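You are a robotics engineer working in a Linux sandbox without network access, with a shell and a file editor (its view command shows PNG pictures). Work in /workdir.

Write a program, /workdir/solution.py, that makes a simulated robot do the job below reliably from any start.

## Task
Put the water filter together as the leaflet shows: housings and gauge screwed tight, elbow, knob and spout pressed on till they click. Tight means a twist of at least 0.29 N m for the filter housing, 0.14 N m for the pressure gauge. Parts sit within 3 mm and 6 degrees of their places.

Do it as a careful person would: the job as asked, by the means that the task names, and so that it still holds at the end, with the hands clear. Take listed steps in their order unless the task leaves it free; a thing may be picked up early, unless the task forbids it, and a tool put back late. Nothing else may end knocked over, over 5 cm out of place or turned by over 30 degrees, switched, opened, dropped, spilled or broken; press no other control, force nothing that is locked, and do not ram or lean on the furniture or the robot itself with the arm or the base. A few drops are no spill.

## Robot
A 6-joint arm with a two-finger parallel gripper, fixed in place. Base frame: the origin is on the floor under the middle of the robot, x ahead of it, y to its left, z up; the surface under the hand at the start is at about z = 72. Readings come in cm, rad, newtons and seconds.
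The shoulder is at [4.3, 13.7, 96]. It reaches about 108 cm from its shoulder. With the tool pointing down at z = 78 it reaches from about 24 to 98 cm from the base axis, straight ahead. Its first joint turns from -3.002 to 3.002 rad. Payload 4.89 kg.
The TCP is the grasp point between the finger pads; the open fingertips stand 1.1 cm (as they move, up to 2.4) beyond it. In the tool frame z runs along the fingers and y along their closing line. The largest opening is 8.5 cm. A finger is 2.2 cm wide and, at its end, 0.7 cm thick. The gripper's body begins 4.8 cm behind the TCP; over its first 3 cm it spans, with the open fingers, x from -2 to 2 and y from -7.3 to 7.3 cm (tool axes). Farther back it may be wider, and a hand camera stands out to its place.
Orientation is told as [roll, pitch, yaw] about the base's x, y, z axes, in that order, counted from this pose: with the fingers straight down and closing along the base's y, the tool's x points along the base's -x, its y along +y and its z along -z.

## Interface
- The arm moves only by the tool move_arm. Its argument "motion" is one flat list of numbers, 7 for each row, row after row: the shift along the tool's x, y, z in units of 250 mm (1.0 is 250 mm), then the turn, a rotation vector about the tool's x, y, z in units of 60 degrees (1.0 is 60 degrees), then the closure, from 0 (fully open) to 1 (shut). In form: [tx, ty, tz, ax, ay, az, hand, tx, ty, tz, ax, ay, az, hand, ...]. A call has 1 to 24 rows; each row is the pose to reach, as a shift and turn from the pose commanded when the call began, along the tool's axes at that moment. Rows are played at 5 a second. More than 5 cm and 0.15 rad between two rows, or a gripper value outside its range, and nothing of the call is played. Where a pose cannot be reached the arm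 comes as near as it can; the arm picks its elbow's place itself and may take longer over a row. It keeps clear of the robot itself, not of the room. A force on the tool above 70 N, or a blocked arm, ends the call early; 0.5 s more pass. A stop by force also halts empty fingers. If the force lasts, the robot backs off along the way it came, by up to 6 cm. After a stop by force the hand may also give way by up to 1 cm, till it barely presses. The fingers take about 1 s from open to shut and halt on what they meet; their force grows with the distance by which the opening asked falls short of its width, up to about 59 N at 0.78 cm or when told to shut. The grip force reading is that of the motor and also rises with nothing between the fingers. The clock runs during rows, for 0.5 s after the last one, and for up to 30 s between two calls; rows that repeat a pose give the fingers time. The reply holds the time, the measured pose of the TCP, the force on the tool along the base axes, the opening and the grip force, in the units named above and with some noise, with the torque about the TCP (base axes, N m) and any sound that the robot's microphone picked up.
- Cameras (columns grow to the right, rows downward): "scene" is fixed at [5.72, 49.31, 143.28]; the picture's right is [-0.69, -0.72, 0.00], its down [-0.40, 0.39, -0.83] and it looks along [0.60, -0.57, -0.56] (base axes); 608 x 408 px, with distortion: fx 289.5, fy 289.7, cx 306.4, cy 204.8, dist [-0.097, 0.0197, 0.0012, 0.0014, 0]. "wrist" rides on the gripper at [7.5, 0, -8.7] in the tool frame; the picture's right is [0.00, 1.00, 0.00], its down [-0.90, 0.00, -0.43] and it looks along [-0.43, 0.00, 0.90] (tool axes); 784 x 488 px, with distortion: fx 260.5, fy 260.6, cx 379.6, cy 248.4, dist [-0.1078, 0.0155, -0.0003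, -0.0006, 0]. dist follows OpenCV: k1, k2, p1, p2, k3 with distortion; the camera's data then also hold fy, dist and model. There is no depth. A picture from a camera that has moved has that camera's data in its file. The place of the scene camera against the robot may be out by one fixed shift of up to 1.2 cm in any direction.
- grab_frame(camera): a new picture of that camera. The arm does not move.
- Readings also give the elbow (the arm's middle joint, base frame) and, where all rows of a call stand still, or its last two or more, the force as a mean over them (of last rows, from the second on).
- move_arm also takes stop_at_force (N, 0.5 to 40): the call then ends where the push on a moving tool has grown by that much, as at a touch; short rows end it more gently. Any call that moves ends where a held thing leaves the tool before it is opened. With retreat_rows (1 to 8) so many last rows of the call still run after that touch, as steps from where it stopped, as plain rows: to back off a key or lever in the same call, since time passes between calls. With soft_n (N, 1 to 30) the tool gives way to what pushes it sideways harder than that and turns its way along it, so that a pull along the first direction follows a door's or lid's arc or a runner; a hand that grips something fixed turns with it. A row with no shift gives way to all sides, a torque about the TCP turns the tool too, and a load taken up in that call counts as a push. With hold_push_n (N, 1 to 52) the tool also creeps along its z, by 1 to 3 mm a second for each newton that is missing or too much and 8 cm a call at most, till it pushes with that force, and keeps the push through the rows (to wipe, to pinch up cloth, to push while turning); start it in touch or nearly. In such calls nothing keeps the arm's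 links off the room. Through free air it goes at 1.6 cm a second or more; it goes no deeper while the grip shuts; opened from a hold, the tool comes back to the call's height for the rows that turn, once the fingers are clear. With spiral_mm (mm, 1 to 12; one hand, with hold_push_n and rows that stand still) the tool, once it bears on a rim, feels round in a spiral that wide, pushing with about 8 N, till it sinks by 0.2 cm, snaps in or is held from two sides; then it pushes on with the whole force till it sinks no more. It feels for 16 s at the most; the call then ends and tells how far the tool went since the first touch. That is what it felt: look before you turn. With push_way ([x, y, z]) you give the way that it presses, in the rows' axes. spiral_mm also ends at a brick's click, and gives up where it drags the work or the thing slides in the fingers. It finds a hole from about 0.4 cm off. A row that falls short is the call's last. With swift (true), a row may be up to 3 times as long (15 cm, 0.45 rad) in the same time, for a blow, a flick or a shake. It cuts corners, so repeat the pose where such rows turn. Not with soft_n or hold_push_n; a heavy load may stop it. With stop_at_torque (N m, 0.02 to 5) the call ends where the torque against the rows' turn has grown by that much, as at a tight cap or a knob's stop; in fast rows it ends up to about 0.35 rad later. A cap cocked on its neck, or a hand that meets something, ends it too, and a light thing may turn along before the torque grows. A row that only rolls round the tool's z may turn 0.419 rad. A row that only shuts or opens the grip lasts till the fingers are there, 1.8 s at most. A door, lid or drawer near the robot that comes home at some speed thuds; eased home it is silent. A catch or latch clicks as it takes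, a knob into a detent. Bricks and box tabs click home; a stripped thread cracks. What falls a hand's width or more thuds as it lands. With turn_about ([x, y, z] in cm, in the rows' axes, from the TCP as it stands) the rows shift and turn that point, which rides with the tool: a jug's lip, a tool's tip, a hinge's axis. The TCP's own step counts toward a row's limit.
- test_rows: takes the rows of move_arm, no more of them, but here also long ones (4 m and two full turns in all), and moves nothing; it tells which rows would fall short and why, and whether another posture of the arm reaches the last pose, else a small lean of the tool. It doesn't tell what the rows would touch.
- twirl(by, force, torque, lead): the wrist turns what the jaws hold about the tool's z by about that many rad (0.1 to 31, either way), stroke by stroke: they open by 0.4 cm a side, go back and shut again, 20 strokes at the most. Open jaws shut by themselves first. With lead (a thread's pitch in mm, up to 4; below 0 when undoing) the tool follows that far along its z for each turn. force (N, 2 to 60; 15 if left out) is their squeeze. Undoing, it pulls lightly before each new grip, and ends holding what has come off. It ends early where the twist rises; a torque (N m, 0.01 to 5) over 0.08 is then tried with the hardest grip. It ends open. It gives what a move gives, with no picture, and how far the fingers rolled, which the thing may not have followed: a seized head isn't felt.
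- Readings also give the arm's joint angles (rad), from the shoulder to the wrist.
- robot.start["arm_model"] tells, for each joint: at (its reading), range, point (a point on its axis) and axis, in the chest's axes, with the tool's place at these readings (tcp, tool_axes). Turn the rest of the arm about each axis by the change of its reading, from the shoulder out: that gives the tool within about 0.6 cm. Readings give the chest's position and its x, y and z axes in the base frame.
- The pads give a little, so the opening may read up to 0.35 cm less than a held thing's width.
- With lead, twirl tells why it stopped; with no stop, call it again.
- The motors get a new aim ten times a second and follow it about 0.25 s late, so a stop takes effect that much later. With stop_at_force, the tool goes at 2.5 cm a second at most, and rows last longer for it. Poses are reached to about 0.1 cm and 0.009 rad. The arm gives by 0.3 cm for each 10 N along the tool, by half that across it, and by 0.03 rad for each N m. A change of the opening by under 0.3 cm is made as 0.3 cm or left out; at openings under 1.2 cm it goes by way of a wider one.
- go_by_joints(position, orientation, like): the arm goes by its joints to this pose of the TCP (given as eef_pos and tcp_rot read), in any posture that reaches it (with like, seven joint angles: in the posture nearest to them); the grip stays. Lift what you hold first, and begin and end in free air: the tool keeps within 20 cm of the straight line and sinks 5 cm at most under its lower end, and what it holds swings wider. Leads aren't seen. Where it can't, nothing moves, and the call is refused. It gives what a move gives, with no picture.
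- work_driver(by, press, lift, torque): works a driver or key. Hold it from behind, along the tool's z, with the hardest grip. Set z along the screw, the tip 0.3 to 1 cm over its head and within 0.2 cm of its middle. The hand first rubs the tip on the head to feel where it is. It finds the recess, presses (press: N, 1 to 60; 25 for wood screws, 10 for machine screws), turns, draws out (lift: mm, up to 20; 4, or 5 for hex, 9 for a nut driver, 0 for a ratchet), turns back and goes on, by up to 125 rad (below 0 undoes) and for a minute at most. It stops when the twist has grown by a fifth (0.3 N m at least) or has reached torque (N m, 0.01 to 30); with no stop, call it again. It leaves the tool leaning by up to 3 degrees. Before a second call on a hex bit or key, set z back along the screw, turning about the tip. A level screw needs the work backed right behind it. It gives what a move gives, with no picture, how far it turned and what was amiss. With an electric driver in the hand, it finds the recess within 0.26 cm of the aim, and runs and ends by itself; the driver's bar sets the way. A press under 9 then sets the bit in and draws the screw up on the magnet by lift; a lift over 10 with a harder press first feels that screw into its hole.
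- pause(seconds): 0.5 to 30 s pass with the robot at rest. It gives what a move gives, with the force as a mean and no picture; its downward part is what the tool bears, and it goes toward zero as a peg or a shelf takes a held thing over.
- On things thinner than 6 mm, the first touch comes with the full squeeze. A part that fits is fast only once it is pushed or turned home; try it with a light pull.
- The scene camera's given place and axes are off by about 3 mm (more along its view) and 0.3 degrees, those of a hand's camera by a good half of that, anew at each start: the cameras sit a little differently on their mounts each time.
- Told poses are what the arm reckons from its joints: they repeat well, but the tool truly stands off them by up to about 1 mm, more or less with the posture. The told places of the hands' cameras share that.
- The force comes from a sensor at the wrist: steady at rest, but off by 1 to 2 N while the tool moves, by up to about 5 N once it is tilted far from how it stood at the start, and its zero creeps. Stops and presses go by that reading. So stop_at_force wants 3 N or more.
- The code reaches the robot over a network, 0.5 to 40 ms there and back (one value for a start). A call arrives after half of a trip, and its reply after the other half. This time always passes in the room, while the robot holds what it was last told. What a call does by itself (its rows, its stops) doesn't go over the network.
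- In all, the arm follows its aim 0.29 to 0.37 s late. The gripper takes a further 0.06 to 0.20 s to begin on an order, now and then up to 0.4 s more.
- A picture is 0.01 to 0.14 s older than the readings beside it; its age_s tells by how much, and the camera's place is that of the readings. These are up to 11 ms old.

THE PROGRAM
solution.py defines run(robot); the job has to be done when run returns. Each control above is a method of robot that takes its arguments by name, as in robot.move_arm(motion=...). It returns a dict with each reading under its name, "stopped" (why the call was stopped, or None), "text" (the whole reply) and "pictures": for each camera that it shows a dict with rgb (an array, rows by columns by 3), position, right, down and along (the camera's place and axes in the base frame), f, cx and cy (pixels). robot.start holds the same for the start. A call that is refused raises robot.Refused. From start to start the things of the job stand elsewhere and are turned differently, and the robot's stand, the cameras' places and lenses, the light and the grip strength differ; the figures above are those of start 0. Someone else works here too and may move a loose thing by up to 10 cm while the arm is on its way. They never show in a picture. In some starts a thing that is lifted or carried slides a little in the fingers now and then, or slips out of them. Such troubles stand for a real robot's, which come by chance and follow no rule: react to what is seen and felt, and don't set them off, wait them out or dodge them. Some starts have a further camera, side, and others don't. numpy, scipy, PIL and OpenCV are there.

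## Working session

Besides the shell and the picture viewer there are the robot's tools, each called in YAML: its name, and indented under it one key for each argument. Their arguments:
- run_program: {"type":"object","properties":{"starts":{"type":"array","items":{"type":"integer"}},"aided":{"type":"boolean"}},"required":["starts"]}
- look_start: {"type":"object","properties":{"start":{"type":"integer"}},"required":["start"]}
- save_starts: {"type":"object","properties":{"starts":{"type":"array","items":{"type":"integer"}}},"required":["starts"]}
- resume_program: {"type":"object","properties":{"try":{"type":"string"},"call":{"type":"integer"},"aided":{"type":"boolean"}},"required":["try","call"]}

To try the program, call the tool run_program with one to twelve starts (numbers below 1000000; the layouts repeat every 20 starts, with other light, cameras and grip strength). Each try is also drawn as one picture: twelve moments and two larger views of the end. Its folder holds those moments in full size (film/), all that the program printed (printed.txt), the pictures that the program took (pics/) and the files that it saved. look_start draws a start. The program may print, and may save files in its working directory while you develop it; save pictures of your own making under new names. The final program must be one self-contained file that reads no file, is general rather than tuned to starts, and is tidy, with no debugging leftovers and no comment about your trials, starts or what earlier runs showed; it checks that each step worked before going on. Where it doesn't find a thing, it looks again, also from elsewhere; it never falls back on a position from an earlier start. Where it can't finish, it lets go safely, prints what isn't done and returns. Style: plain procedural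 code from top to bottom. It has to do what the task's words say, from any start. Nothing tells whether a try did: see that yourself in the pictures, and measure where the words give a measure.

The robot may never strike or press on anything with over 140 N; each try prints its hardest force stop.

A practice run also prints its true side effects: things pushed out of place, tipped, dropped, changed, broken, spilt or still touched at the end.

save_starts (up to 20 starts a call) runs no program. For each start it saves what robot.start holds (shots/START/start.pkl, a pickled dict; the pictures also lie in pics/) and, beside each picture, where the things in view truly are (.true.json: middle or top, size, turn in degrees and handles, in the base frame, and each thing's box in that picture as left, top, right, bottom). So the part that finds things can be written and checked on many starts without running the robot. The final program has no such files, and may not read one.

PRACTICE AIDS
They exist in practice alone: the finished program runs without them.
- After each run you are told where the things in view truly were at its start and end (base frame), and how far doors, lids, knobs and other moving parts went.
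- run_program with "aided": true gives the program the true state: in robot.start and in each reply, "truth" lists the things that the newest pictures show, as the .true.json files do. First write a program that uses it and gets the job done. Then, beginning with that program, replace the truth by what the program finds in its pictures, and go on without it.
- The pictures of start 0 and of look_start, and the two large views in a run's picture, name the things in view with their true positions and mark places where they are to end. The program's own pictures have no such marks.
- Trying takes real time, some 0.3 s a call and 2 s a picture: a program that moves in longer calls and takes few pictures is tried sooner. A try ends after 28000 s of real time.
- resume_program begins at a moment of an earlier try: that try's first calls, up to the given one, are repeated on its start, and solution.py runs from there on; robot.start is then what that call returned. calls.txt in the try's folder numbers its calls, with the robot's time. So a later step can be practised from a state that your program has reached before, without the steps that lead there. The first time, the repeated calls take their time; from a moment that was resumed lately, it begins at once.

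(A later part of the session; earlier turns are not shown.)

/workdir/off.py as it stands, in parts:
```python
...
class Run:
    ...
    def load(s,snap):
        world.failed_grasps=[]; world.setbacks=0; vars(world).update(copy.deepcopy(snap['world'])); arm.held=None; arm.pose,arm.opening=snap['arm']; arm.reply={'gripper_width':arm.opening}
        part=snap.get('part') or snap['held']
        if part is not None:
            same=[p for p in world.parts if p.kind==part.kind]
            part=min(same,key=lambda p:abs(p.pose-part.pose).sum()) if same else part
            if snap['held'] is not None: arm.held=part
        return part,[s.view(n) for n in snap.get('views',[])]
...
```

```bash
cd /workdir; cat src/a_geometry.py src/e_move.py
```

```text
"""Puts the water filter together. Lengths are in cm, angles in rad, poses are 4 x 4 matrices."""
from functools import lru_cache
from itertools import product
from types import SimpleNamespace

import cv2
import numpy as np
from scipy.ndimage import gaussian_filter1d, map_coordinates
from scipy.spatial.transform import Rotation

# ---------------------------------------------------------------- geometry

X, Y, Z = np.eye(3)
DEG = np.pi / 180
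YAWS = np.arange(24) * 15 * DEG
CHANCE = np.random.default_rng(0)


def shift(x=0.0, y=0.0, z=0.0):
    pose = np.eye(4)
    pose[:3, 3] = x, y, z
    return pose


def turn(vector):
    pose = np.eye(4)
    pose[:3, :3] = Rotation.from_rotvec(vector).as_matrix()
    return pose


def about(point, vector):
    return shift(*point) @ turn(vector) @ shift(*-np.asarray(point))


def apply(pose, points):
    return np.asarray(points) @ pose[:3, :3].T + pose[:3, 3]


def unit(vectors):
    return vectors / np.maximum(np.linalg.norm(vectors, axis=-1, keepdims=True), 1e-9)


def wrap(angle):
    return (angle + np.pi) % (2 * np.pi) - np.pi


def ramp(value, low, high):
    return np.clip((value - low) / (high - low), 0, 1)


def heading(pose):
    return np.arctan2(pose[1, 0], pose[0, 0])


def grid(*axes):
    return np.stack(np.meshgrid(*axes, indexing="ij"), -1).astype(float)


def circle(count):
    angles = np.arange(count) * 2 * np.pi / count
    return np.c_[np.cos(angles), np.sin(angles), np.zeros(count)]


# A solid is a pose and half sizes: (radius, half length) for a rod, three of them for a block.

def rod(start, end, radius):
    start, end = np.array(start, float), np.array(end, float)
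    pose = shift(*(start + end) / 2)
    pose[:3, :3] = Rotation.align_vectors([unit(end - start)], [Z])[0].as_matrix()
    return pose, np.array([radius, np.linalg.norm(end - start) / 2])


def post(radius, foot, top, x=0.0, y=0.0):
    return rod((x, y, foot), (x, y, top), radius)


def block(low, high):
    low, high = np.array(low, float), np.array(high, float)
    return shift(*(low + high) / 2), (high - low) / 2


def tube(points, radius):
    return [rod(a, b, radius) for a, b in zip(points, points[1:])]


def placed(pose, solids):
    return [(pose @ own, half) for own, half in solids]


def distance(points, solids, limit=12.0):
    """Signed distance from each point to the nearest solid, up to the limit."""
    nearest = np.full(points.shape[:-1], limit)
    low, high = points.reshape(-1, 3).min(0), points.reshape(-1, 3).max(0)
    for pose, half in solids:
        if np.linalg.norm(pose[:3, 3] - pose[:3, 3].clip(low, high)) > np.linalg.norm(half) + limit:
            continue
        x, y, z = np.moveaxis(abs((points - pose[:3, 3]) @ pose[:3, :3]), -1, 0)
        over = [np.hypot(x, y) - half[0]] if len(half) == 2 else [x - half[0], y - half[1]]
        over.append(z - half[-1])
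        outside = np.sqrt(sum(np.maximum(gap, 0) ** 2 for gap in over))
        nearest = np.minimum(nearest, outside + np.minimum(np.maximum.reduce(over), 0))
    return nearest


def corners(solid, count=16):
    pose, half = solid
    if len(half) == 3:
        return apply(pose, np.array(list(product((-1, 0, 1), repeat=3))) * half)
    return apply(pose, np.vstack([circle(count) * half[0] + end * half[1] * Z for end in (-1, 0, 1)]))


def outline_points(solids):
    return np.vstack([corners(solid) for solid in solids])


# ---------------------------------------------------------------- the things

TABLE = 72.0
TABLE_WIDTH, TABLE_DEPTH = 96.3, 79.0
LEAFLET_WIDTH, LEAFLET_DEPTH, LEAFLET_HEIGHT, LEAFLET_LEAN = 42.0, 19.3, 26.5, 15.0

# The base and the trays are described with x to the back, y to the left and true heights.
NECKS = [(2.7, 8.8), (2.7, 0.0), (2.7, -8.8)]
PORTS = {"elbow": (-4.5, 11.2), "gauge": (-4.5, 4.4), "knob": (-4.5, -4.4), "spout": (-4.5, -11.2)}
BASE_TOP, NECK_TOP, SPIGOT_TOP, FLANGE_TOP, STUD_TOP = 75.5, 77.0, 78.8, 75.8, 76.9
BASE_BODY = [block((-7, -14, TABLE), (7, 14, BASE_TOP))]
BASE_STUDS = [post(0.5, BASE_TOP, STUD_TOP, *port) for port in PORTS.values()]
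BASE_NECKS = [post(radius, BASE_TOP, top, *neck) for neck in NECKS
              for radius, top in ((2.25, NECK_TOP), (0.6, SPIGOT_TOP))]
BASE_MARKS = ([post(1.09, BASE_TOP - 0.02, BASE_TOP + 0.05, *port) for port in PORTS.values()]
              + [post(0.278, SPIGOT_TOP, SPIGOT_TOP + 0.02, *neck) for neck in NECKS])
TRAY = [block((-15, -11.5, TABLE), (15, 11.5, 72.6))]
TRAY += [block((x - 0.4, -11.5, TABLE), (x + 0.4, 11.5, 73.5)) for x in (-14.6, 14.6)]
TRAY += [block((-15, y - 0.4, TABLE), (15, y + 0.4, 73.5)) for y in (-11.1, 11.1)]
TRAY_PEGS = [post(0.5, TABLE, 73.9, x, y) for x, y in ((-1.3, 5.4), (-1.3, -7.6), (-8.3, 5.4))]

# A part has its origin in the middle of its mouth, z along its axis and x toward its outlet.
HOOK = [np.array([2.75 - 2.75 * np.cos(a), 0, 10.5 + 2.75 * np.sin(a)]) for a in np.linspace(0, np.pi, 9)]
RING = [point * 2.65 + 0.25 * Z for point in circle(16)]
CARTRIDGES = ["sediment", "carbon", "softener"]
PRESSED = ["knob", "elbow", "spout"]
SHAPES = {
    "seal": tube(RING + RING[:1], 0.25),
    "housing": [post(2.8, 0, 12.9)],
    "gauge": [post(2.0, 1.4, 3.4), post(0.85, 0, 1.4)],
    "knob": [post(1.5, 0, 2.2)],
    "elbow": [post(1.0, 0, 3.2), rod((0, 0, 2.4), (2.0, 0, 2.4), 0.75)],
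    "spout": [post(1.1, 0, 2.6)] + tube([2.6 * Z] + HOOK + [HOOK[-1] - 0.8 * Z], 0.5),
    **{kind: [post(1.95, 0, 10.5)] for kind in CARTRIDGES},
}


def step_of(kind, place, height, yaw=0.0):
    return SimpleNamespace(kind=kind, place=place, home=shift(*place, height) @ turn(yaw * Z))


# The leaflet's steps in their order, each with the pose on the base where the part ends.
STEPS = [step_of("seal", neck, BASE_TOP) for neck in NECKS]
STEPS += [step_of(kind, neck, 77.05) for kind, neck in zip(CARTRIDGES, NECKS)]
STEPS += [step_of("housing", neck, 76.0) for neck in NECKS]
STEPS += [step_of(kind, PORTS[kind], FLANGE_TOP, yaw)
          for kind, yaw in (("gauge", 0), ("knob", 0), ("elbow", np.pi / 2), ("spout", np.pi))]

# Heights of a part's mouth: where it first meets the base or what is on it, and where it comes to rest by itself.
ENTRY = {"housing": 87.6, **dict.fromkeys(["seal"] + CARTRIDGES, SPIGOT_TOP), **dict.fromkeys(PORTS, STUD_TOP)}
LANDING = {"seal": 77.1, "housing": 76.9, "gauge": 76.5, **dict.fromkeys(PRESSED, 75.9),
           **dict.fromkeys(CARTRIDGES, 77.05)}
PARKED_LEAN = turn(5 * DEG * Y)

# What the program knows of the arm and of the room at this moment.
arm = SimpleNamespace()
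world = SimpleNamespace()


def solids_of(parts):
    return [solid for part in parts for solid in placed(part.pose, SHAPES[part.kind])]


def middle(kind):
    points = outline_points(SHAPES[kind])
    return (points.min(0) + points.max(0)) / 2


def lowest_point(kind, pose):
    return outline_points(placed(pose, SHAPES[kind]))[:, 2].min()


def centre(part):
    return apply(part.pose, middle(part.kind))


def base_solids():
    return placed(world.base, BASE_BODY + BASE_NECKS + BASE_STUDS)


def seat_pose(step, height, yaw=0.0):
    return world.base @ shift(z=height - step.home[2, 3]) @ step.home @ turn(yaw * Z)


def fitted():
    return [SimpleNamespace(kind=step.kind, pose=world.base @ step.home) for step in world.done]


# ---------------------------------------------------------------- moving

ROWS_PER_CALL, ROW_SHIFT, ROW_TURN, ROW_ROLL = 24, 4.5, 0.14, 0.4
ABOVE_LOOSE_PARTS = 87.0


class Setback(Exception):
    """Something did not work out; the program recovers and tries the step again."""


def tool_pose(place, spin=0.0, lean=np.zeros(3)):
    return shift(*place) @ turn(lean) @ turn(spin * Z) @ DOWN


def lean_and_spin(pose):
    lean = unit(np.cross(-Z, pose[:3, 2])) * np.arccos(np.clip(-pose[2, 2], -1, 1))
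    return lean, heading(turn(-lean) @ pose @ DOWN)


def leg(start, end, step=ROW_SHIFT):
    """Poses on the straight way, with the wrist rolling the way round that its joint allows."""
    (lean, spin), (end_lean, end_spin) = lean_and_spin(start), lean_and_spin(end)
    joints = posture(np.array([start, end]))
    sweep = np.diff(joints.pan - joints.roll)[0]
    sweep += wrap(end_spin - spin - sweep)
    way, tilt = end[:3, 3] - start[:3, 3], end_lean - lean
    count = int(max(np.linalg.norm(way) / step, (np.linalg.norm(tilt) + abs(sweep)) / ROW_TURN)) + 1
    return np.array([tool_pose(start[:3, 3] + share * way, spin + share * sweep, lean + share * tilt)
                     for share in np.arange(1, count + 1) / count])


def note(reply):
    arm.reply = reply
    arm.measured = shift(*reply["eef_pos"]) @ turn(Rotation.from_euler("xyz", reply["tcp_rot"]).as_rotvec()) @ DOWN
    arm.heard += str(reply.get("heard", ""))
    return reply


def holding():
    return arm.reply["gripper_width"] > arm.opening + 0.12


def play(poses, **limits):
    """Sends the poses as rows. Returns whether they ran to their end, or False if one of the limits ended them."""
    for first in range(0, len(poses), ROWS_PER_CALL):
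        chunk = np.array(poses[first:first + ROWS_PER_CALL])
        steps = np.linalg.inv(arm.pose) @ chunk
        rows = np.c_[steps[:, :3, 3] / 25, Rotation.from_matrix(steps[:, :3, :3]).as_rotvec() / (np.pi / 3),
                     np.full(len(steps), 1 - arm.opening / FULL_OPENING)]
        reply = note(arm.robot.move_arm(motion=rows.ravel().tolist(), **limits))
        fell_short = "out of reach" in reply["text"]
        arm.pose = arm.measured if reply["stopped"] or fell_short or "hold_push_n" in limits else chunk[-1]
        if arm.held and not holding():
            arm.held = None
            raise Setback("the part slipped out of the fingers")
        if "left the tool" in (reply["stopped"] or ""):
            return play(leg(arm.pose, poses[-1], 1.0), **limits)
        if fell_short or (reply["stopped"] and not limits):
            raise Setback(reply["stopped"] or "a pose was out of reach")
        if reply["stopped"]:
            return False
    return True


def move(goal, step=ROW_SHIFT):
    play(leg(arm.pose, goal, step))


def settle(goal):
    """Goes to a pose in free air and takes out what the arm stands off it."""
    play([*leg(arm.pose, goal), goal])
    if np.linalg.norm(arm.measured[:3, 3] - goal[:3, 3]) > 0.1 or abs(arm.measured - goal)[:3, :3].max() > 0.01:
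        arm.pose = arm.measured
        play([*leg(arm.pose, goal), goal])
    arm.idle_force = upward_force()


def feel(goal, force=4.0, step=0.15):
    """Moves gently toward the goal. Returns whether the tool met something on the way."""
    return not play(leg(arm.pose, goal, step), stop_at_force=force)


def press_down(poses, force, **limits):
    """Plays the poses while the tool bears straight down with this force."""
    play(poses, hold_push_n=force, push_way=(-arm.pose[2, :3]).tolist(), **limits)


def upward_force():
    return arm.reply["contact_force"][2]


def ease_off(zero, rest):
    """Rises till the tool presses down with no more than the given force."""
    if upward_force() - zero > rest + 1.5:
        move(shift(z=0.03 * (upward_force() - zero - rest)) @ arm.pose)


def set_opening(opening):
    if abs(opening - arm.opening) > 0.01:
        arm.opening = opening
        play([arm.pose])


def floors():
    return [block((*world.low, 0), (*world.high, TABLE))] + [tray[0] for tray in world.trays] + base_solids()[:1]


def obstacles(but=None):
    (front, right), (back, left) = world.low, world.high
    walls = [block((front - 50, right - 20, 0), (back + 20, right + 0.7, 200)),
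             block((back - 0.3, right, 0), (back + 20, left + 50, 200))]
    parts = [part for part in world.parts if part is not but and part is not arm.held]
    return (walls + world.leaflet + [solid for tray in world.trays for solid in tray[1:]] + base_solids()[1:]
            + solids_of(parts + [part for part in fitted() if part.kind not in ["seal"]]))


def moving_spheres(opening, part=None):
    """Spheres on the hand and points on the part that it holds, in the tool frame."""
    load = outline_points(placed(part.grip, SHAPES[part.kind])) if part else np.zeros((0, 3))
    load = load[::len(load) // 150 + 1]
    return np.vstack([hand_spheres(round(opening, 1)), np.c_[load, np.zeros(len(load))]])


def places_of(spheres, poses):
    return np.einsum("nij,kj->nki", poses[:, :3, :3], spheres[:, :3]) + poses[:, None, :3, 3]


def clearance(poses, spheres, solids):
    """For each pose the least gap between the arm and the solids; far below zero where it is out of reach."""
    joints = posture(poses)
    gaps = np.c_[distance(places_of(spheres, poses), solids, 7.0) - spheres[:, 3],
                 distance(joints.links, solids) - LINK_RADII - 1]
    return np.where(joints.reachable, gaps.min(1), -9)


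def routes(start, goal):
    """The plain ways over the top, each a list of waypoints."""
    return [[goal]] + [[shift(*max(height - end[2, 3], 0) * Z - pull * unit((end[:3, 3] - SHOULDER) * (1, 1, 0))) @ end
                        for end in (start, goal)] + [goal]
                       for height, pull in product((80, 83, 87, 91, 95, 99, 103, 107), (0, 6, 14))]


def roundabout_route(start, goal):
    up, down = (shift(*CHANCE.uniform((-6, -4, 0), (1, 6, 16)) * (CHANCE.random() < 0.5 or Z)) for _ in range(2))
    halfway = tool_pose(CHANCE.uniform((50, -15, 96), (75, 25, 112)), CHANCE.uniform(-2, 2))
    return [up @ start, halfway, down @ goal, goal]


def travel(goal):
    """Goes to the goal by the cheapest of the routes that keep clear of all that is known.

    The empty hand goes high over the loose parts; a part is carried low, with room below it in case it slides.
    """
    spheres, solids = moving_spheres(arm.reply["gripper_width"], arm.held), obstacles() + floors()
    least = min(0.8, clearance(np.array([arm.pose, goal]), spheres, solids).min() - 0.15)
    plain, best_cost, best = routes(arm.pose, goal), np.inf, None
    for index, route in enumerate(plain + [roundabout_route(arm.pose, goal) for _ in range(200)]):
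        if best and index >= len(plain):
            break
        poses = np.vstack([[arm.pose]] + [leg(a, b, 1.5) for a, b in zip([arm.pose] + route, route)])
        steps, joints = np.diff(poses[:, :3, 3], axis=0), posture(poses)
        lowest = (places_of(spheres, poses)[1:, :, 2] - spheres[:, 3]).min(1)
        toll = 0.1 * (lowest - TABLE) if arm.held else 3 * (lowest < ABOVE_LOOSE_PARTS)
        cost = np.linalg.norm(steps, axis=1).sum() + toll @ np.linalg.norm(steps[:, :2], axis=1)
        if cost < best_cost and joints.reachable[1:].all() and abs(np.diff(joints.roll)).max() < 1:
            gaps = clearance(poses[1:], spheres, solids)
            cost += 6 * np.maximum((4.5 if arm.held else 2.5) - gaps, 0).sum()
            if cost < best_cost and gaps.min() > max(least, -1):
                best_cost, best = cost, route
    if best is None:
        raise Setback("no clear way was found")
    for waypoint in best[:-1]:
        if abs(waypoint - arm.pose).max() > 0.01:
            move(waypoint, 3.0 if arm.held else ROW_SHIFT)
    settle(goal)
```

```bash
cd /workdir; cat src/g_grasp.py
```

```text
# ---------------------------------------------------------------- grasping

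MOST_TILT = 57 * DEG
APPROACH, LIFT, PUSH = 5.0, 3.0, 3.3
LEANS = np.array([0, 12, -12, 24, -24, 35, -35, 45, -45, 55, -55]) * DEG


def handle(point, width, squeeze, tube_axis=None, closing=None, cost=0.0, depth=1.1, slack=1.3, aside=0.0):
    """A place to grip: across a tube from any side, or along one closing line.

    depth counts from the fingertips and aside from the middle of the pads. A pinch takes just the very tips.
    """
    return SimpleNamespace(point=np.array(point, float), width=width, grip=max(width - squeeze, 0),
                           opening=width + slack, tube_axis=tube_axis, closing=closing, cost=cost,
                           depth=depth, aside=aside, pinch=depth < 0.3)


HANDLES = {
    "seal": [handle(out * 2.53 + 0.25 * Z, 0.8, 0.8, closing=out, depth=0.17, slack=1.0) for out in circle(16)]
            + [handle(out * 2.53 + 0.25 * Z, 0.8, 0.8, np.cross(Z, out), depth=0.5, slack=0.9) for out in circle(16)],
    "housing": [handle(height * Z, 5.6, 0.6, Z, cost=cost)
                for height, cost in ((11.3, 0.2), (9.3, 0), (3.6, 0.3), (1.6, 0.4))],
    "gauge": [handle(2.4 * Z, 4.0, 0.45, Z)],
    "knob": [handle(1.3 * Z, 3.0, 0.9, Z)],
    "elbow": [handle((0.65, 0, 2.4), 3.3, 0.9, closing=X), handle(1.8 * Z, 2.0, 0.9, closing=Y, cost=3.0)]
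             + [handle(point, width, 0.9, closing=closing, cost=1.5 + abs(aside), slack=0.75, aside=aside)
                for point, width, closing in (((0.65, 0, 2.4), 3.3, X), (1.6 * Z, 3.2, Z)) for aside in (-0.7, 0, 0.7)],
    "spout": [handle(10.4 * Z, 1.0, 1.0, closing=Y, slack=2.4), handle(1.6 * Z, 2.2, 0.9, Z)]
             + [handle(height * Z, 1.0, 1.0, Z, cost=height / 4) for height in (4.8, 7.5)]
             + [handle((a + b) / 2, 1.0, 1.0, unit(b - a), cost=2.5) for a, b in zip(HOOK[1::2], HOOK[2::2])],
    **dict.fromkeys(CARTRIDGES, [handle(height * Z, 3.9, 0.4, Z, cost=cost)
                                 for height, cost in ((8.4, 0), (7.0, 0.2), (3.5, 0.2), (2.1, 0))]),
}


def awkwardness(poses):
    joints, tilt = posture(poses), np.arccos(np.clip(-poses[:, 2, 2], -1, 1))
    cost = 0.8 * tilt ** 2 + 0.06 * abs(joints.roll) + ramp(abs(joints.roll), 2.4, 3.0) + ramp(-joints.bend, -0.6, -0.3)
    return np.where(joints.reachable & (tilt < MOST_TILT), cost, np.inf)


def alike(pose, other):
    """Whether two tool poses put the fingers in about the same places."""
    return np.linalg.norm((pose - other)[:3, 3]) < 1.8 and abs(pose[:3, 1] @ other[:3, 1]) > 0.92


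def grasps(part, holds):
    """All ways to hold the part where it is, the handiest first."""
    found = []
    for hold in holds:
        if hold.closing is None:
            axis = part.pose[:3, :3] @ hold.tube_axis
            level = unit(np.cross(axis, Z if abs(axis[2]) < 0.97 else world.base[:3, 0]))
            closings = [turn(angle * axis)[:3, :3] @ level for angle in YAWS]
        else:
            closings = [sign * part.pose[:3, :3] @ hold.closing for sign in (1, -1)]
        for closing, lean in product(closings, LEANS[:1] if hold.pinch else LEANS):
            if abs(closing[2]) < 0.7:
                along = turn(lean * closing)[:3, :3] @ unit(closing * closing[2] - Z)
                pose = shift(*apply(part.pose, hold.point))
                pose[:3, :3] = np.transpose([np.cross(closing, along), closing, along])
                pose = pose @ shift(hold.aside, 0, hold.depth - tip_depth(hold.width))
                up, cost = unit(Z - closing * closing[2]), hold.cost + closing[2] ** 2
                found += [SimpleNamespace(hold=hold, pose=shift(*rise * up) @ pose, cost=cost + rise)
                          for rise in ((0,) if part.kind == "seal" else (0, 0.25, 0.5, 0.75, 1.0))]
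    for grasp, cost in zip(found, awkwardness(np.array([grasp.pose for grasp in found])) if found else []):
        failures = sum(alike(grasp.pose, failed) for failed in world.failed_grasps)
        grasp.cost += cost + (2 * failures if failures < 2 else np.inf)
        grasp.relative = np.linalg.inv(part.pose) @ grasp.pose
    return sorted((grasp for grasp in found if grasp.cost < np.inf), key=lambda grasp: grasp.cost)


def crampedness(pose, hold, rise, solids):
    """Cost of the open hand's way along its fingers to this pose, and of the closed hand's way straight up from it."""
    opened, closed = moving_spheres(hold.opening), moving_spheres(hold.width)
    if min(clearance(pose[None], spheres, floors())[0] for spheres in (opened, closed)) < 0.04:
        return np.inf
    gap = clearance(np.array([pose @ shift(z=-back) for back in np.linspace(0, APPROACH, 4)]), opened, solids).min()
    if gap > 0.2:
        way_up = np.array([shift(z=up) @ pose for up in np.linspace(0, rise, 4)])
        gap = min(gap, clearance(way_up, closed, solids).min())
    return 3 * max(1.3 - gap, 0) ** 2 if gap > 0.2 else np.inf


def plan(part, goals, rise=LIFT, most_lean=np.pi, handles=slice(None)):
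    """The best grasp that is clear both where the part is and at one of the goal poses, with that goal; or None."""
    solids, own = obstacles(but=part), solids_of([part])
    shape = outline_points(SHAPES[part.kind])
    goals = np.array([goal for goal in goals if distance(apply(goal, shape) + 0.3 * Z, solids, 1.0).min() > 0.1])
    best_cost, best = np.inf, None
    for grasp in grasps(part, HANDLES[part.kind][handles]) if len(goals) else []:
        if grasp.cost > best_cost - 0.1:
            break
        lean = np.arccos(np.clip(-grasp.relative[2, 2], -1, 1))
        costs = awkwardness(goals @ grasp.relative) + (3 * lean if most_lean < np.pi else 0) + grasp.cost
        if lean > most_lean or costs.min() > best_cost - 0.1:
            continue
        way = np.array([grasp.pose @ shift(z=-back) for back in (0, 1.5, 3)])
        if clearance(way, moving_spheres(grasp.hold.opening), own).min() < 0.15:
            continue
        costs += crampedness(grasp.pose, grasp.hold, LIFT, solids)
        for index in np.argsort(costs):
            if not costs[index] < best_cost - 0.1:
                break
            cost = costs[index] + crampedness(goals[index] @ grasp.relative, grasp.hold, rise, solids)
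            if cost < best_cost:
                best_cost, best = cost, (grasp, goals[index])
    return best


def back_away(length=APPROACH):
    move(arm.pose @ shift(z=-length))


def pick(part, grasp, views):
    set_opening(grasp.hold.opening)
    world.failed_grasps.append(grasp.pose)
    view, planned = look_from(grasp.pose @ shift(z=-APPROACH)), part.pose
    if not still_there(part, views, view):
        part.pose = planned
        if all(np.linalg.norm(centre(part) - place) > 0.6 for place in world.doubted_places):
            world.doubted_places.append(centre(part))
            world.failed_grasps.pop()
            raise Setback(f"the {part.kind} seems to have moved")
    moved = shift(*centre(part) - apply(planned, middle(part.kind)))
    if part.kind not in KEYED:
        swing = Rotation.align_vectors([part.pose[:3, 2]], [planned[:3, 2]])[0].as_rotvec()
        part.pose = about(centre(part), swing) @ moved @ planned
    pose = part.pose @ grasp.relative
    if not posture(np.array([pose @ shift(z=-APPROACH), shift(z=LIFT) @ pose])).reachable.all():
        pose = moved @ grasp.pose
    settle(pose @ shift(z=-APPROACH))
    extra = 0.35 if grasp.hold.pinch else 0.0
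    if feel(pose @ shift(z=-1.0), 5.0, 0.5) or feel(pose @ shift(z=extra), 3.5, 0.15):
        if apply(np.linalg.inv(pose), arm.pose[:3, 3])[2] < -0.4:
            back_away()
            raise Setback(f"the fingers met something on their way to the {part.kind}")
    ease_off(arm.idle_force, 0.5)
    set_opening(grasp.hold.grip)
    if not (holding() and -0.5 < arm.reply["gripper_width"] - grasp.hold.width < 0.25):
        set_opening(grasp.hold.opening)
        back_away()
        raise Setback(f"the {part.kind} was not gripped")
    world.failed_grasps.clear()
    part.grip, part.hold = np.linalg.inv(arm.measured) @ part.pose, grasp.hold
    part.grip[1, 3] -= apply(part.grip, grasp.hold.point)[1]
    arm.held, arm.heard = part, ""
    part.seen_grip, _ = grip_seen(look(), part.grip, np.array([0.3, 0, 0.3]), 0.06, 1.0)


def lift():
    move(shift(z=LIFT) @ arm.pose, 1.5)


def grip_seen(view, guess, slack, swing, reach):
    """Where the picture has the held part in the tool frame, and how surely; it moves only in the plane of the pads."""
    spread, name = np.r_[slack + 0.003, 0.001, swing, 0.001], guise(arm.held)
    pose, support = fit_shape(CUES[name], view.tool @ guess, [view], [view.hand], spread, reach, view.tool[:3, :3])
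    return np.linalg.inv(view.tool) @ pose, support + agreement(PATCHES[name], pose, [view], [view.hand])


def check_grip(view):
    """Takes account of it if the held part has clearly slid down in the fingers since the last picture of it."""
    part, down = arm.held, unit(-view.tool[2, :3] * (1, 0, 1))
    fits = [grip_seen(view, shift(*drop * down) @ part.seen_grip, 0.1 * abs(down) + (0.04, 0, 0.04), 0.02, 0.25)
            for drop in np.arange(0, 4.1, 0.4)]
    seen, merit = max(fits, key=lambda fit: fit[1])
    if merit > max(fits[0][1] + 0.27, 0.65) and part.kind != "spout":
        drop = (apply(seen, middle(part.kind)) - apply(part.seen_grip, middle(part.kind))) @ down
        part.grip, part.seen_grip = shift(*drop * down) @ part.grip, seen


def holding_at(pose):
    """The tool pose that puts the held part at this pose."""
    return pose @ np.linalg.inv(arm.held.grip)


def let_go(opening=None, retreat=APPROACH):
    part, arm.held = arm.held, None
    part.pose = arm.measured @ part.grip
    set_opening(opening or part.hold.opening)
    if retreat:
        back_away(retreat)


def set_down(goal):
    """Stands or lays the held part on the table."""
    lift()
    check_grip(look_from(holding_at(shift(z=LIFT) @ goal)))
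    settle(holding_at(shift(z=LIFT) @ goal))
    if not feel(holding_at(shift(z=0.8) @ goal), 4.0, 0.5):
        feel(holding_at(shift(z=-1.5) @ goal), 3.0, 0.1)
    let_go()


def fingertip_pose(part, heights, back_off, way):
    """The handiest pose of the shut fingertips next to the part from which they can go this way, or None."""
    own, solids, spheres = solids_of([part]), obstacles(but=part) + floors(), moving_spheres(0)
    inside = np.array([tool_pose((*own[0][0][:2, 3], height), spin, lean) @ shift(z=-tip_depth(0))
                       for height, spin in product(heights, YAWS)
                       for lean in [0 * X, *np.vstack([circle(8) * tilt * DEG for tilt in (20, 40, 54)])]])
    poses = inside.copy()
    for _ in range(30):
        poses[clearance(poses, spheres, own) < 0.3, :3, 3] += 0.3 * back_off
    gaps = np.min([clearance(shift(*offset) @ poses, spheres, solids)
                   for offset in (0 * Z, way / 2, way, 2 * Z, APPROACH * Z)], 0)
    stand_off = np.linalg.norm((poses - inside)[:, :3, 3], axis=1)
    costs = np.where(gaps > 0.2, awkwardness(poses) + 0.3 / np.maximum(gaps, 0.2) + stand_off, np.inf)
    return poses[costs.argmin()] if costs.min() < np.inf else None


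def push_clear(part):
    """Moves a low part a little way toward more room with the shut fingertips. Tells whether it could.

    They push it from the side or, where they cannot get behind it, draw it along by its top.
    """
    own, solids = solids_of([part]), obstacles(but=part) + floors()[-1:] * int(floor_under(centre(part)) < BASE_TOP)
    points, ways = outline_points(own), circle(16) * PUSH
    bottom, top = np.sort(corners(own[0])[:, 2])[[0, -1]]
    room = sum(distance(points + share * ways[:, None], solids).min(1) for share in (0.3, 0.6, 1))
    room -= 3 * np.maximum(np.linalg.norm((centre(part) + ways - SHOULDER)[:, :2], axis=1) - 88, 0)
    for way in ways[np.argsort(-room + CHANCE.normal(0, 0.3, len(ways)))[:7]] if top < TABLE + 7 else []:
        pose = fingertip_pose(part, (top - 0.8, max(top - 1.4, bottom + 0.5), (top + bottom) / 2), -unit(way), way)
        by_top = pose is None
        if by_top:
            pose = fingertip_pose(part, [top], Z, way - 0.8 * Z)
        if pose is not None:
            set_opening(0)
            travel(shift(z=APPROACH) @ pose)
            touched = feel(shift(z=-1.2 * by_top) @ pose, 4.0, 0.3)
            if by_top and touched:
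                press_down(leg(arm.pose, shift(*0.75 * way) @ arm.pose, 0.15), 4)
            elif not by_top:
                move(shift(z=0.15 * touched) @ arm.pose)
                feel(shift(*way) @ arm.pose, 6.0, 0.3)
            move(shift(*APPROACH * Z - 0.2 * way) @ arm.pose)
            part.pose = shift(*(0.5 if by_top else 0.8) * way) @ part.pose
            return True
    return False


def free_places(part):
    """A few places on the bare table with room around them, near the middle of the arm's range.

    A part that is only moved out of the way goes well away from those that are wanted now.
    """
    points = grid(np.arange(48, world.high[0] - 12, 2), np.arange(world.low[1] + 18, world.high[1] - 12, 2), [TABLE])
    points = points.reshape(-1, 3)
    room = distance(points + 0.3 * Z, obstacles(but=part) + floors()[1:], 11.0)
    wanted = [other for other in world.parts if part.kind != other.kind == STEPS[len(world.done)].kind]
    room = np.minimum(room, distance(points, solids_of(wanted), 20.0) - 9)
    rating = np.where(room > 5, room - 0.4 * np.linalg.norm(points - (60, 5, TABLE), axis=1), -99)
    places = []
    while len(places) < 4 and rating.max() > -99:
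        places.append(points[rating.argmax()])
        rating[np.linalg.norm(points - places[-1], axis=1) < 7] = -99
    return places


def table_poses(part, rests, yaws):
    return [shift(*place) @ resting(part.kind, rest, yaw)
            for place, rest, yaw in product(free_places(part), rests, yaws)]


def moved_poses(part):
    """Poses on free places in which the part rests just as it did."""
    return table_poses(part, [shift(*-part.pose[:3, 3]) @ part.pose], YAWS[::2])


def put_away():
    """Sets the held part down on a free place, or else where it was taken from."""
    part, goals = arm.held, moved_poses(arm.held)
    costs = [awkwardness(holding_at(goal)[None])[0] + crampedness(holding_at(goal), part.hold, LIFT, obstacles())
             for goal in goals]
    set_down((goals + [part.pose])[np.argmin(costs + [99])])
```

```bash
cd /workdir; cat src/h_fit.py src/i_run.py
```

```text
# ---------------------------------------------------------------- fitting the parts

HOVER = 3.5
THREADS = {"housing": SimpleNamespace(pitch=0.3, torque=0.48, notch=1 * DEG, width=5.6, height=11.6, lean=0.0),
           "gauge": SimpleNamespace(pitch=0.175, torque=0.24, notch=3 * DEG, width=4.0, height=2.6, lean=20 * DEG)}


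def mouth_height():
    return (arm.measured @ arm.held.grip)[2, 3]


def at_height(height):
    """The present tool pose, raised or lowered to put the held part's mouth at this height."""
    return shift(z=height - (arm.pose @ arm.held.grip)[2, 3]) @ arm.pose


def bring_over(step, yaw):
    """Carries the held part to just over its seat."""
    lift()
    hover, world.seat_tried = seat_pose(step, ENTRY[step.kind] + HOVER, yaw), True
    check_grip(look_from(holding_at(hover)))
    settle(holding_at(hover))


def aim_mouth(place):
    """Brings the held part's mouth to this place, as closely as the arm's play allows."""
    for gain in (1.0, 0.6, 0.5):
        miss = place - (arm.measured @ arm.held.grip)[:3, 3]
        if np.linalg.norm(miss * (1, 1, 0.3)) < 0.07:
            return
        move(shift(*miss * (gain * 0.7, gain * 0.7, gain)) @ arm.pose)


def slide_on(step):
    """Lowers the held part onto its seat; where it catches on the rim, the tool feels round for the hole."""
    entry, rest = ENTRY[step.kind], LANDING[step.kind]
    low_enough = min((entry + rest) / 2, rest + 1.5)
    if not feel(at_height(entry + 0.35), 4.0, 0.4):
        aim_mouth(seat_pose(step, entry + 0.35)[:3, 3])
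    for width in (6, 11, 0):
        for height, pace in ((max(entry - 0.6, rest), 0.12), (rest + 0.6, 0.5), (rest - 0.8, 0.12)):
            if mouth_height() > height + 0.1 and feel(at_height(height), 4.0, pace):
                break
        else:
            raise Setback(f"the {step.kind} has missed its seat")
        if mouth_height() < low_enough:
            return
        if width:
            press_down([arm.pose] * 2, 6, spiral_mm=width)
            if mouth_height() < low_enough or arm.heard:
                return
    raise Setback(f"the {step.kind} does not go onto its seat")


def centre_seal(step, offset):
    """Nudges a seal that has caught on its neck toward the middle from all sides, with the open fingers."""
    set_opening(7.5)
    seat, first = seat_pose(step, BASE_TOP + tip_depth(7.5))[:3, 3], np.arctan2(offset[1], offset[0])
    for angle in np.array([90, 0, 45, 135]) * DEG:
        spin = wrap(2 * (first + angle)) / 2
        travel(tool_pose(seat + offset + 4.5 * Z, spin))
        feel(tool_pose(seat + offset - 0.3 * Z, spin), 3.5, 0.25)
        pose, offset = tool_pose((*seat[:2], arm.measured[2, 3] + 0.1), spin), 0
        for side in (-1.0, 1.0):
            feel(pose @ shift(y=side), 6.0, 0.25)
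        move(pose @ shift(z=-4.5))


def push_seal_down(step):
    """Pushes a seal down its neck with the open fingers. Tells whether they feel it on its seat all round."""
    set_opening(4.9)
    seated, good = seat_pose(step, BASE_TOP + 0.48 + tip_depth(4.9))[:3, 3], 0
    for spin in np.array([0, 90, 45, -45, 20, -70]) * DEG:
        travel(tool_pose(seated + 3.5 * Z, spin))
        feel(tool_pose(seated - 0.45 * Z, spin), 7.0, 0.25)
        good = good + 1 if abs(arm.measured[2, 3] - seated[2]) < 0.25 else 0
        back_away(3.5)
        if good == 2:
            return True
    return False


def seat_seal(step, seal):
    offset = (centre(seal) - seat_pose(step, 0)[:3, 3]) * (1, 1, 0)
    for attempt in range(3):
        if attempt or np.linalg.norm(offset) > 0.3:
            centre_seal(step, 0.6 * offset * (attempt == 0))
        if push_seal_down(step):
            return
    raise Setback("the seal is not on its seat")


def press_till_click():
    """Bears down harder and harder, giving way sideways, till it clicks or the hand slides. Tells if it clicked."""
    zero, height = np.array(arm.reply["contact_force"]), arm.measured[2, 3]
    for _ in range(36):
        force = arm.reply["contact_force"] - zero
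        if arm.heard or force[2] > 60 or arm.measured[2, 3] < height - 0.45:
            break
        move(shift(*0.012 * (force[:2] - force[:2].clip(-3, 3)), -0.12) @ arm.pose)
    ease_off(zero[2], 4)
    ease_off(zero[2], 4 if arm.heard else 0)
    return bool(arm.heard)


def holds_fast():
    """Whether the held part withstands a light pull."""
    pose, height = arm.pose, arm.measured[2, 3]
    for _ in range(14):
        fast = upward_force() < arm.idle_force - 4.5
        if fast or arm.measured[2, 3] > height + 0.3:
            break
        move(shift(z=0.1) @ arm.pose)
    move(pose)
    return fast


def press_on_top(step):
    """Lets go of the part and presses on its top with the shut fingertips. Tells if it clicked."""
    part = arm.held
    let_go()
    part.pose = seat_pose(step, LANDING[step.kind])
    top = apply(part.pose, 2 * SHAPES[step.kind][0][1][1] * Z)
    poses = np.array([tool_pose(top, spin, lean) @ shift(z=-tip_depth(0))
                      for spin in YAWS for lean in [0 * X, *circle(8) * 5 * DEG]])
    gaps = clearance(poses, moving_spheres(0), obstacles(but=part))
    pose = poses[np.argmin(awkwardness(poses) + 100 * (1 + poses[:, 2, 2]) + 3 * np.maximum(1 - gaps, 0))]
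    set_opening(0)
    travel(shift(z=2) @ pose)
    clicked = feel(shift(z=-0.5) @ pose, 3.0, 0.2) and press_till_click()
    back_away()
    return clicked


def press_home(step):
    """Presses the held part on. If it slides in the fingers before it clicks, it is pressed from above."""
    if not (press_till_click() or holds_fast() or step.kind != "spout" and press_on_top(step)):
        raise Setback(f"the {step.kind} does not click")


def twist():
    return arm.reply["moment"][2]


def on_thread(step, spin, turned):
    """The tool pose that holds a threaded part once it has been turned this far; it may lean away from the housings."""
    thread = THREADS[step.kind]
    mouth = max(LANDING[step.kind] - thread.pitch * turned / (2 * np.pi), step.home[2, 3])
    pose = tool_pose(seat_pose(step, mouth + thread.height)[:3, 3], spin, apply(turn(spin * Z), -thread.lean * Y))
    return pose @ shift(z=1.1 - tip_depth(thread.width))


def free_sweep(step):
    """The widest range of spins, up to nearly half a turn, in which the hand has room around the seated part."""
    spins = heading(world.base) + np.arange(-170, 171, 2) * DEG
    poses = np.array([on_thread(step, spin, np.inf) for spin in spins])
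    width = THREADS[step.kind].width
    gaps = np.minimum(*(clearance(poses, moving_spheres(opening), obstacles()) for opening in (width, width + 0.7)))
    ranges = [(first, last) for first in range(len(spins)) for last in range(first + 5, min(first + 81, len(spins)))
              if gaps[first:last + 1].min() > 0.6]
    if not ranges:
        raise Setback(f"there is no room to turn the {step.kind}")
    first, last = max(ranges, key=lambda ends: ends[1] - ends[0] - 0.01 * abs(sum(ends) - len(spins)))
    return spins[first], spins[last]


def stroke(step, start, end, slow=False, **limits):
    """Swings the hand between two states, each a spin and an angle that the part has been turned."""
    pace = ROW_TURN if slow or THREADS[step.kind].lean else ROW_ROLL
    states = np.linspace(start, end, int(abs(end[0] - start[0]) / pace) + 2)
    return play([on_thread(step, *state) for state in states], **limits)


def loosen_grip(thread):
    """Opens the fingers and returns what the twist reads with nothing held."""
    set_opening(thread.width + 0.7)
    play([arm.pose] * 3)
    return twist()


def screw_home(step):
    """Runs the part down its thread in long strokes, then tightens it notch by notch while reading the twist."""
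    thread = THREADS[step.kind]
    full = (LANDING[step.kind] - step.home[2, 3]) / thread.pitch * 2 * np.pi
    low, high = free_sweep(step)
    spin, limit, snug_until, zero, tight = high, world.turned + 1.5 * full, 0.0, None, False
    if np.linalg.norm((on_thread(step, high, 0) - arm.pose)[:3, 3]) > 3:
        set_opening(thread.width + 1.3)
        travel(on_thread(step, high, world.turned) @ shift(z=-APPROACH))
    settle(on_thread(step, high, world.turned))
    while not tight and world.turned < limit:
        turned = world.turned
        if spin < low + thread.notch:
            set_opening(thread.width + 0.7)
            stroke(step, (spin, turned), (high, turned))
            spin, zero = high, None
        if turned < snug_until:
            zero = loosen_grip(thread) if zero is None else zero
            set_opening(thread.width - 0.9)
            angle = thread.notch
            stroke(step, (spin, turned), (spin - angle, turned + angle))
            resisting, tight = twist() - zero > 0.08, twist() - zero > thread.torque
        else:
            set_opening(thread.width - 0.45)
            free = full - 40 * DEG - turned
            angle, near_end, zero = min(spin - low, max(free, 30 * DEG)), free < 20 * DEG, None
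            resisting = not stroke(step, (spin, turned), (spin - angle, turned + angle), near_end,
                                   stop_at_torque=0.12 if near_end else 0.3)
            if resisting:
                angle = (spin - lean_and_spin(arm.pose)[1] + 0.3) % (2 * np.pi) - 0.3
        spin, world.turned = spin - angle, turned + angle
        snug_until = world.turned + 12 * DEG if resisting else snug_until
    set_opening(thread.width + 0.7)
    back_away()
    if not tight or world.turned < full - np.pi / 2:
        raise Setback(f"the {step.kind} did not run down its thread")


# ---------------------------------------------------------------- the job

MOST_SETBACKS = 6


def seat_plan(part, step):
    """A grasp with which the part can go straight onto its seat, or None.

    The spout is held from above and across its hook, so that the pads turn it to a known direction.
    """
    height = ENTRY["seal"] + 1.2 if step.kind == "seal" else LANDING[step.kind]
    goals = [seat_pose(step, height, yaw) for yaw in ([0.0] if step.kind in KEYED else YAWS)]
    most_lean = np.pi if step.kind in ("knob", "elbow") else 14 * DEG
    handles = slice({"spout": 1, "seal": 16 * (part.pose[2, 2] > 0.9)}.get(step.kind))
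    return plan(part, goals, ENTRY[step.kind] + HOVER - height, most_lean, handles)


def moving_plan(part):
    """A grasp with which the part can go to a free place just as it rests now, or None."""
    return plan(part, moved_poses(part))


def table_plan(part, goals):
    """A grasp and a goal on the table; where the fingers are in the way, the part is let go just over it."""
    return plan(part, goals) or plan(part, [shift(z=0.7) @ goal for goal in goals])


def upright_plan(part, step):
    """A grasp and a goal that stand the part up, or None. The spout can only stand on its stud."""
    turns = np.arange(-135, 136, 15) * DEG
    if part.kind == "spout":
        return plan(part, [seat_pose(step, LANDING["spout"], yaw) for yaw in turns[3:-3]], handles=slice(1, 3))
    rests = [UPRIGHT, FLIPPED] if part.kind in SAME_BOTH_WAYS else [UPRIGHT]
    return table_plan(part, table_poses(part, rests, heading(world.base @ step.home) + turns))


def leads_on(part, step, pose):
    """Whether the part, were it at this pose, could be put on or stood up in one go."""
    now, part.pose = part.pose, pose
    found = seat_plan(part, step) or upright_plan(part, step)
    part.pose = now
    return bool(found)


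def lying_plan(part, step):
    """A grasp and a goal that lay the part down so that it can be stood up next, or None."""
    for yaws in ((0, np.pi), (np.pi / 2, -np.pi / 2), YAWS[3::6]):
        goals, useless = table_poses(part, [LYING, LYING.T], yaws), part.pose
        while True:
            goals = [goal for goal in goals if (abs(goal - useless) > (0.3, 0.3, 0.3, 2)).any()]
            found = table_plan(part, goals)
            if not found:
                break
            if leads_on(part, step, shift(z=TABLE - lowest_point(part.kind, found[1])) @ found[1]):
                return found
            useless = found[1]
    return None


def yaw_on_seat(step, goal):
    return heading(np.linalg.inv(world.base @ step.home) @ goal)


def restage(part, step, views):
    """Moves the part to where it is easier to take. Tells whether it could."""
    found = None if part.kind == "seal" else upright_plan(part, step) or lying_plan(part, step)
    found = found or moving_plan(part)
    if found:
        grasp, goal = found
        pick(part, grasp, views)
        if part.kind == "spout" and goal[2, 2] > 0.9:
            bring_over(step, yaw_on_seat(step, goal))
            slide_on(step)
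            let_go()
            part.pose = seat_pose(step, LANDING["spout"], yaw_on_seat(step, goal)) @ PARKED_LEAN
        else:
            set_down(goal)
    return bool(found)


def make_room(part):
    """Moves the nearest neighbour out of the part's way, if that is what hinders a grasp. Tells whether it did."""
    everything, points = world.parts, spread_points(part)
    near = [other for other in everything if other is not part and distance(points, solids_of([other])).min() < 10]
    world.parts = [other for other in everything if not any(other is neighbour for neighbour in near)]
    hindered = near and moving_plan(part)
    world.parts = everything
    for other in sorted(near, key=lambda other: distance(points, solids_of([other])).min()) if hindered else []:
        if moving_plan(other):
            views = inspect(other)
            found = moving_plan(other)
            if found:
                pick(other, found[0], views)
                set_down(found[1])
                return True
    return False


def handiness(part, step):
    """Ranks equal parts; one that has fallen near the seat comes first, as it is in the way."""
    if distance(spread_points(part), [post(4.0, BASE_TOP, 90, *seat_pose(step, 0)[:2, 3])]).min() < 0:
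        return 4
    return 3 if seat_plan(part, step) else 2 if upright_plan(part, step) else 1 if moving_plan(part) else 0


def fetch(step):
    """Gets a part for the step into the hand, held so that it can go straight on. Returns its turn on the seat."""
    parts = [part for part in world.parts if part.kind == step.kind]
    if not parts:
        raise Setback(f"no {step.kind} is to be seen")
    if len(parts) > 1:
        parts.sort(key=lambda part: -handiness(part, step))
    part = parts[world.setbacks // 2 % len(parts)]
    for _ in range(8):
        views = inspect(part)
        found = seat_plan(part, step)
        if found:
            pick(part, found[0], views)
            return yaw_on_seat(step, found[1])
        if not (restage(part, step, views) or make_room(part) or push_clear(part)):
            raise Setback(f"the {step.kind} cannot be gripped")
    raise Setback(f"the {step.kind} cannot be brought upright")


def put_on(step):
    """Brings a part for the step onto its seat and keeps hold of it."""
    follow_base()
    yaw = fetch(step)
    world.turned = 0.0
    if step.kind == "spout" and on_seat(arm.held, step):
        move(holding_at(seat_pose(step, LANDING["spout"] + 0.2)))
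    elif step.kind == "seal":
        bring_over(step, yaw)
        feel(at_height(LANDING["seal"] - 0.4), 3.0, 0.15)
    else:
        bring_over(step, yaw)
        slide_on(step)


def do_step(step):
    """Carries out one step of the leaflet; a part that already sits on the seat only has to be made fast."""
    seated = [part for part in world.parts if on_seat(part, step)]
    if step.kind in PRESSED or not seated:
        put_on(step)
        seated = [arm.held]
    if step.kind in PRESSED:
        press_home(step)
    if step.kind in THREADS and arm.held:
        play([about(seat_pose(step, 0)[:3, 3], -6 * DEG * Z) @ arm.pose])
        let_go(THREADS[step.kind].width + 0.7, 0)
    elif arm.held:
        let_go(1.4 if step.kind == "seal" else None)
    world.parts = [part for part in world.parts if part is not seated[0]]
    if step.kind == "seal":
        seat_seal(step, seated[0])
    elif step.kind in THREADS:
        screw_home(step)
    world.done.append(step)
    world.seat_tried = False


def begin(robot):
    vars(world).update(base=shift(500), low=np.array([0, -200]), high=np.array([200, 200]), trays=[], leaflet=[],
                       parts=[], done=[], failed_grasps=[], doubted_places=[], mount=np.eye(4), seat_tried=False,
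                       turned=0.0, setbacks=0)
    vars(arm).update(robot=robot, held=None, heard="", opening=min(robot.start["gripper_width"], FULL_OPENING))
    note(robot.start)
    arm.pose = arm.measured
    arm.camera_seat = np.linalg.inv(arm.pose) @ told_pose(robot.grab_frame(camera="wrist")["pictures"]["wrist"])


def withdraw():
    """Rises clear of everything and empties the hand; the spout, which stands only on its stud, is left there."""
    if arm.held and on_seat(arm.held, STEPS[-1]):
        let_go()
    elif holding() and not arm.held:
        set_opening(min(arm.reply["gripper_width"] + 0.8, FULL_OPENING))
    if not posture(arm.pose[None]).reachable[0]:
        move(shift(*2.5 * unit(REST_PLACE - arm.pose[:3, 3])) @ arm.pose)
    ways = leg(arm.pose, shift(z=max(100 - arm.pose[2, 3], 0)) @ arm.pose, 2.0)
    play(ways[np.cumprod(posture(ways).reachable) > 0])
    if arm.held:
        put_away()


def run(robot):
    begin(robot)
    while len(world.done) < len(STEPS) and world.setbacks < MOST_SETBACKS:
        try:
            if world.setbacks or not world.done:
                withdraw()
                survey()
            do_step(STEPS[len(world.done)])
            world.setbacks = 0
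        except (Setback, robot.Refused) as trouble:
            print(f"Step {len(world.done) + 1}: {trouble}")
            world.setbacks += 1
    try:
        withdraw()
        travel(tool_pose(REST_PLACE))
    except (Setback, robot.Refused) as trouble:
        print(f"While clearing the hand: {trouble}")
    missing = [step.kind for step in STEPS[len(world.done):]]
    print("Not fitted: " + ", ".join(missing) if missing else "The water filter is put together.")
```

```bash
cd /workdir; cat > v_112.py <<'E'
import cv2,json,numpy as np,glob
d='runs/045_start112/pics/'
ims=[]
for n in (337,339,341,346,351,358,360,362,364):
    f=glob.glob(d+'%03d_wrist.png'%n)
    if not f: print('no',n); continue
    j=json.load(open(f[0][:-4]+'.json')); print(n,np.round(j['position'],1),np.round(j['along'],2))
    im=cv2.resize(cv2.imread(f[0]),(523,325),interpolation=cv2.INTER_AREA)
    cv2.putText(im,str(n),(4,16),0,.55,(0,255,255),2); ims.append(im)
ims+=[ims[0]*0]*(-len(ims)%3)
cv2.imwrite('v/a.png',np.vstack([np.hstack(ims[i:i+3]) for i in range(0,len(ims),3)]))
E
python3 v_112.py; ls runs/045_start112/film
```

```text
no 337
no 339
no 341
no 346
no 351
no 358
no 360
no 362
no 364
00_0s.png
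01_40s.png
02_104s.png
03_170s.png
04_237s.png
05_330s.png
06_459s.png
07_636s.png
08_852s.png
09_1056s.png
10_1234s.png
11_1411s.pngTraceback (most recent call last):
  File "/workdir/v_112.py", line 10, in <module>
    ims+=[ims[0]*0]*(-len(ims)%3)
          ~~~^^^
IndexError: list index out of range
```

View /workdir/v/a.png

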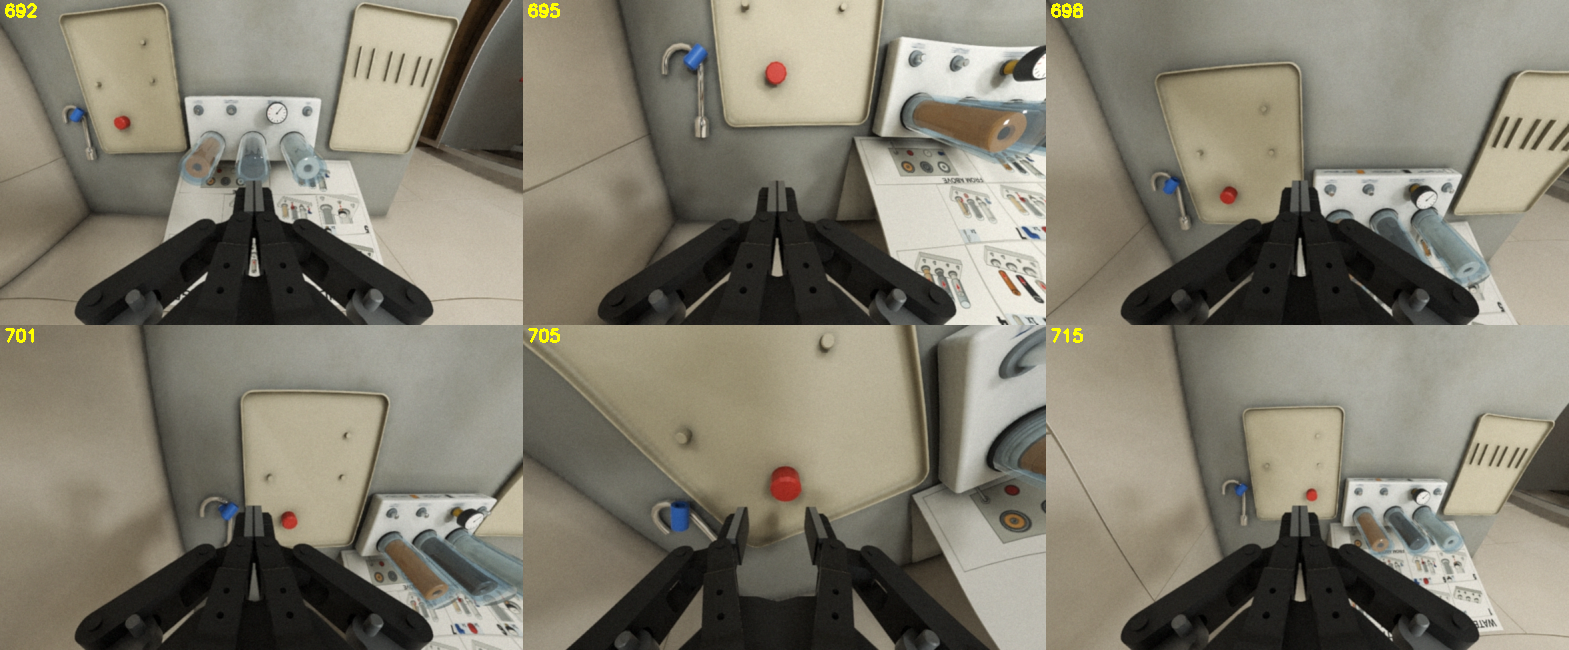

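```bash
cd /workdir; ls runs/045_start112/pics | grep png | sed 's/_wrist.png//' | tr '\n' ' '; echo; ls runs/045_start112/pics | grep json | sed 's/_wrist.json//' | tr '\n' ' '
```

```text
000_scene.png 000 001 007 009 011 014 016 018 021 023 025 028 030 032 036 038 041 043 046 048 051 053 058 064 072 098 101 103 106 110 117 123 146 150 153 155 159 165 172 195 199 201 203 207 213 218 229 232 235 238 242 247 253 263 267 270 273 277 282 286 297 300 302 304 308 313 319 374 378 380 383 388 393 400 402 405 407 409 411 414 417 419 422 424 426 428 431 434 437 441 444 447 450 452 454 457 460 463 465 467 470 474 479 484 539 544 546 548 551 553 556 558 560 562 564 567 569 573 576 578 581 583 585 588 591 593 595 597 599 601 604 608 610 612 614 616 619 621 623 625 628 630 632 634 637 639 642 644 646 650 652 654 656 658 660 663 665 667 669 672 674 676 679 681 683 685 687 689 691 694 696 699 701 703 705 707 709 711 714 716 719 721 723 725 727 729 731 733 735 738 741 743 745 748 750 752 754 756 758 761 763 765 767 769 772 775 777 779 781 783 785 788 790 792 794 796 798 800 802 805 807 809 811 813 815 818 820 822 826 828 
000_scene.json 000 001 007 009 011 014 016 018 021 023 025 028 030 032 036 038 041 043 046 048 051 053 058 064 072 098 101 103 106 110 117 123 146 150 153 155 159 165 172 195 199 201 203 207 213 218 229 232 235 238 242 247 253 263 267 270 273 277 282 286 297 300 302 304 308 313 319 374 378 380 383 388 393 400 402 405 407 409 411 414 417 419 422 424 426 428 431 434 437 441 444 447 450 452 454 457 460 463 465 467 470 474 479 484 539 544 546 548 551 553 556 558 560 562 564 567 569 573 576 578 581 583 585 588 591 593 595 597 599 601 604 608 610 612 614 616 619 621 623 625 628 630 632 634 637 639 642 644 646 650 652 654 656 658 660 663 665 667 669 672 674 676 679 681 683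 685 687 689 691 694 696 699 701 703 705 707 709 711 714 716 719 721 723 725 727 729 731 733 735 738 741 743 745 748 750 752 754 756 758 761 763 765 767 769 772 775 777 779 781 783 785 788 790 792 794 796 798 800 802 805 807 809 811 813 815 818 820 822 826 828 
```

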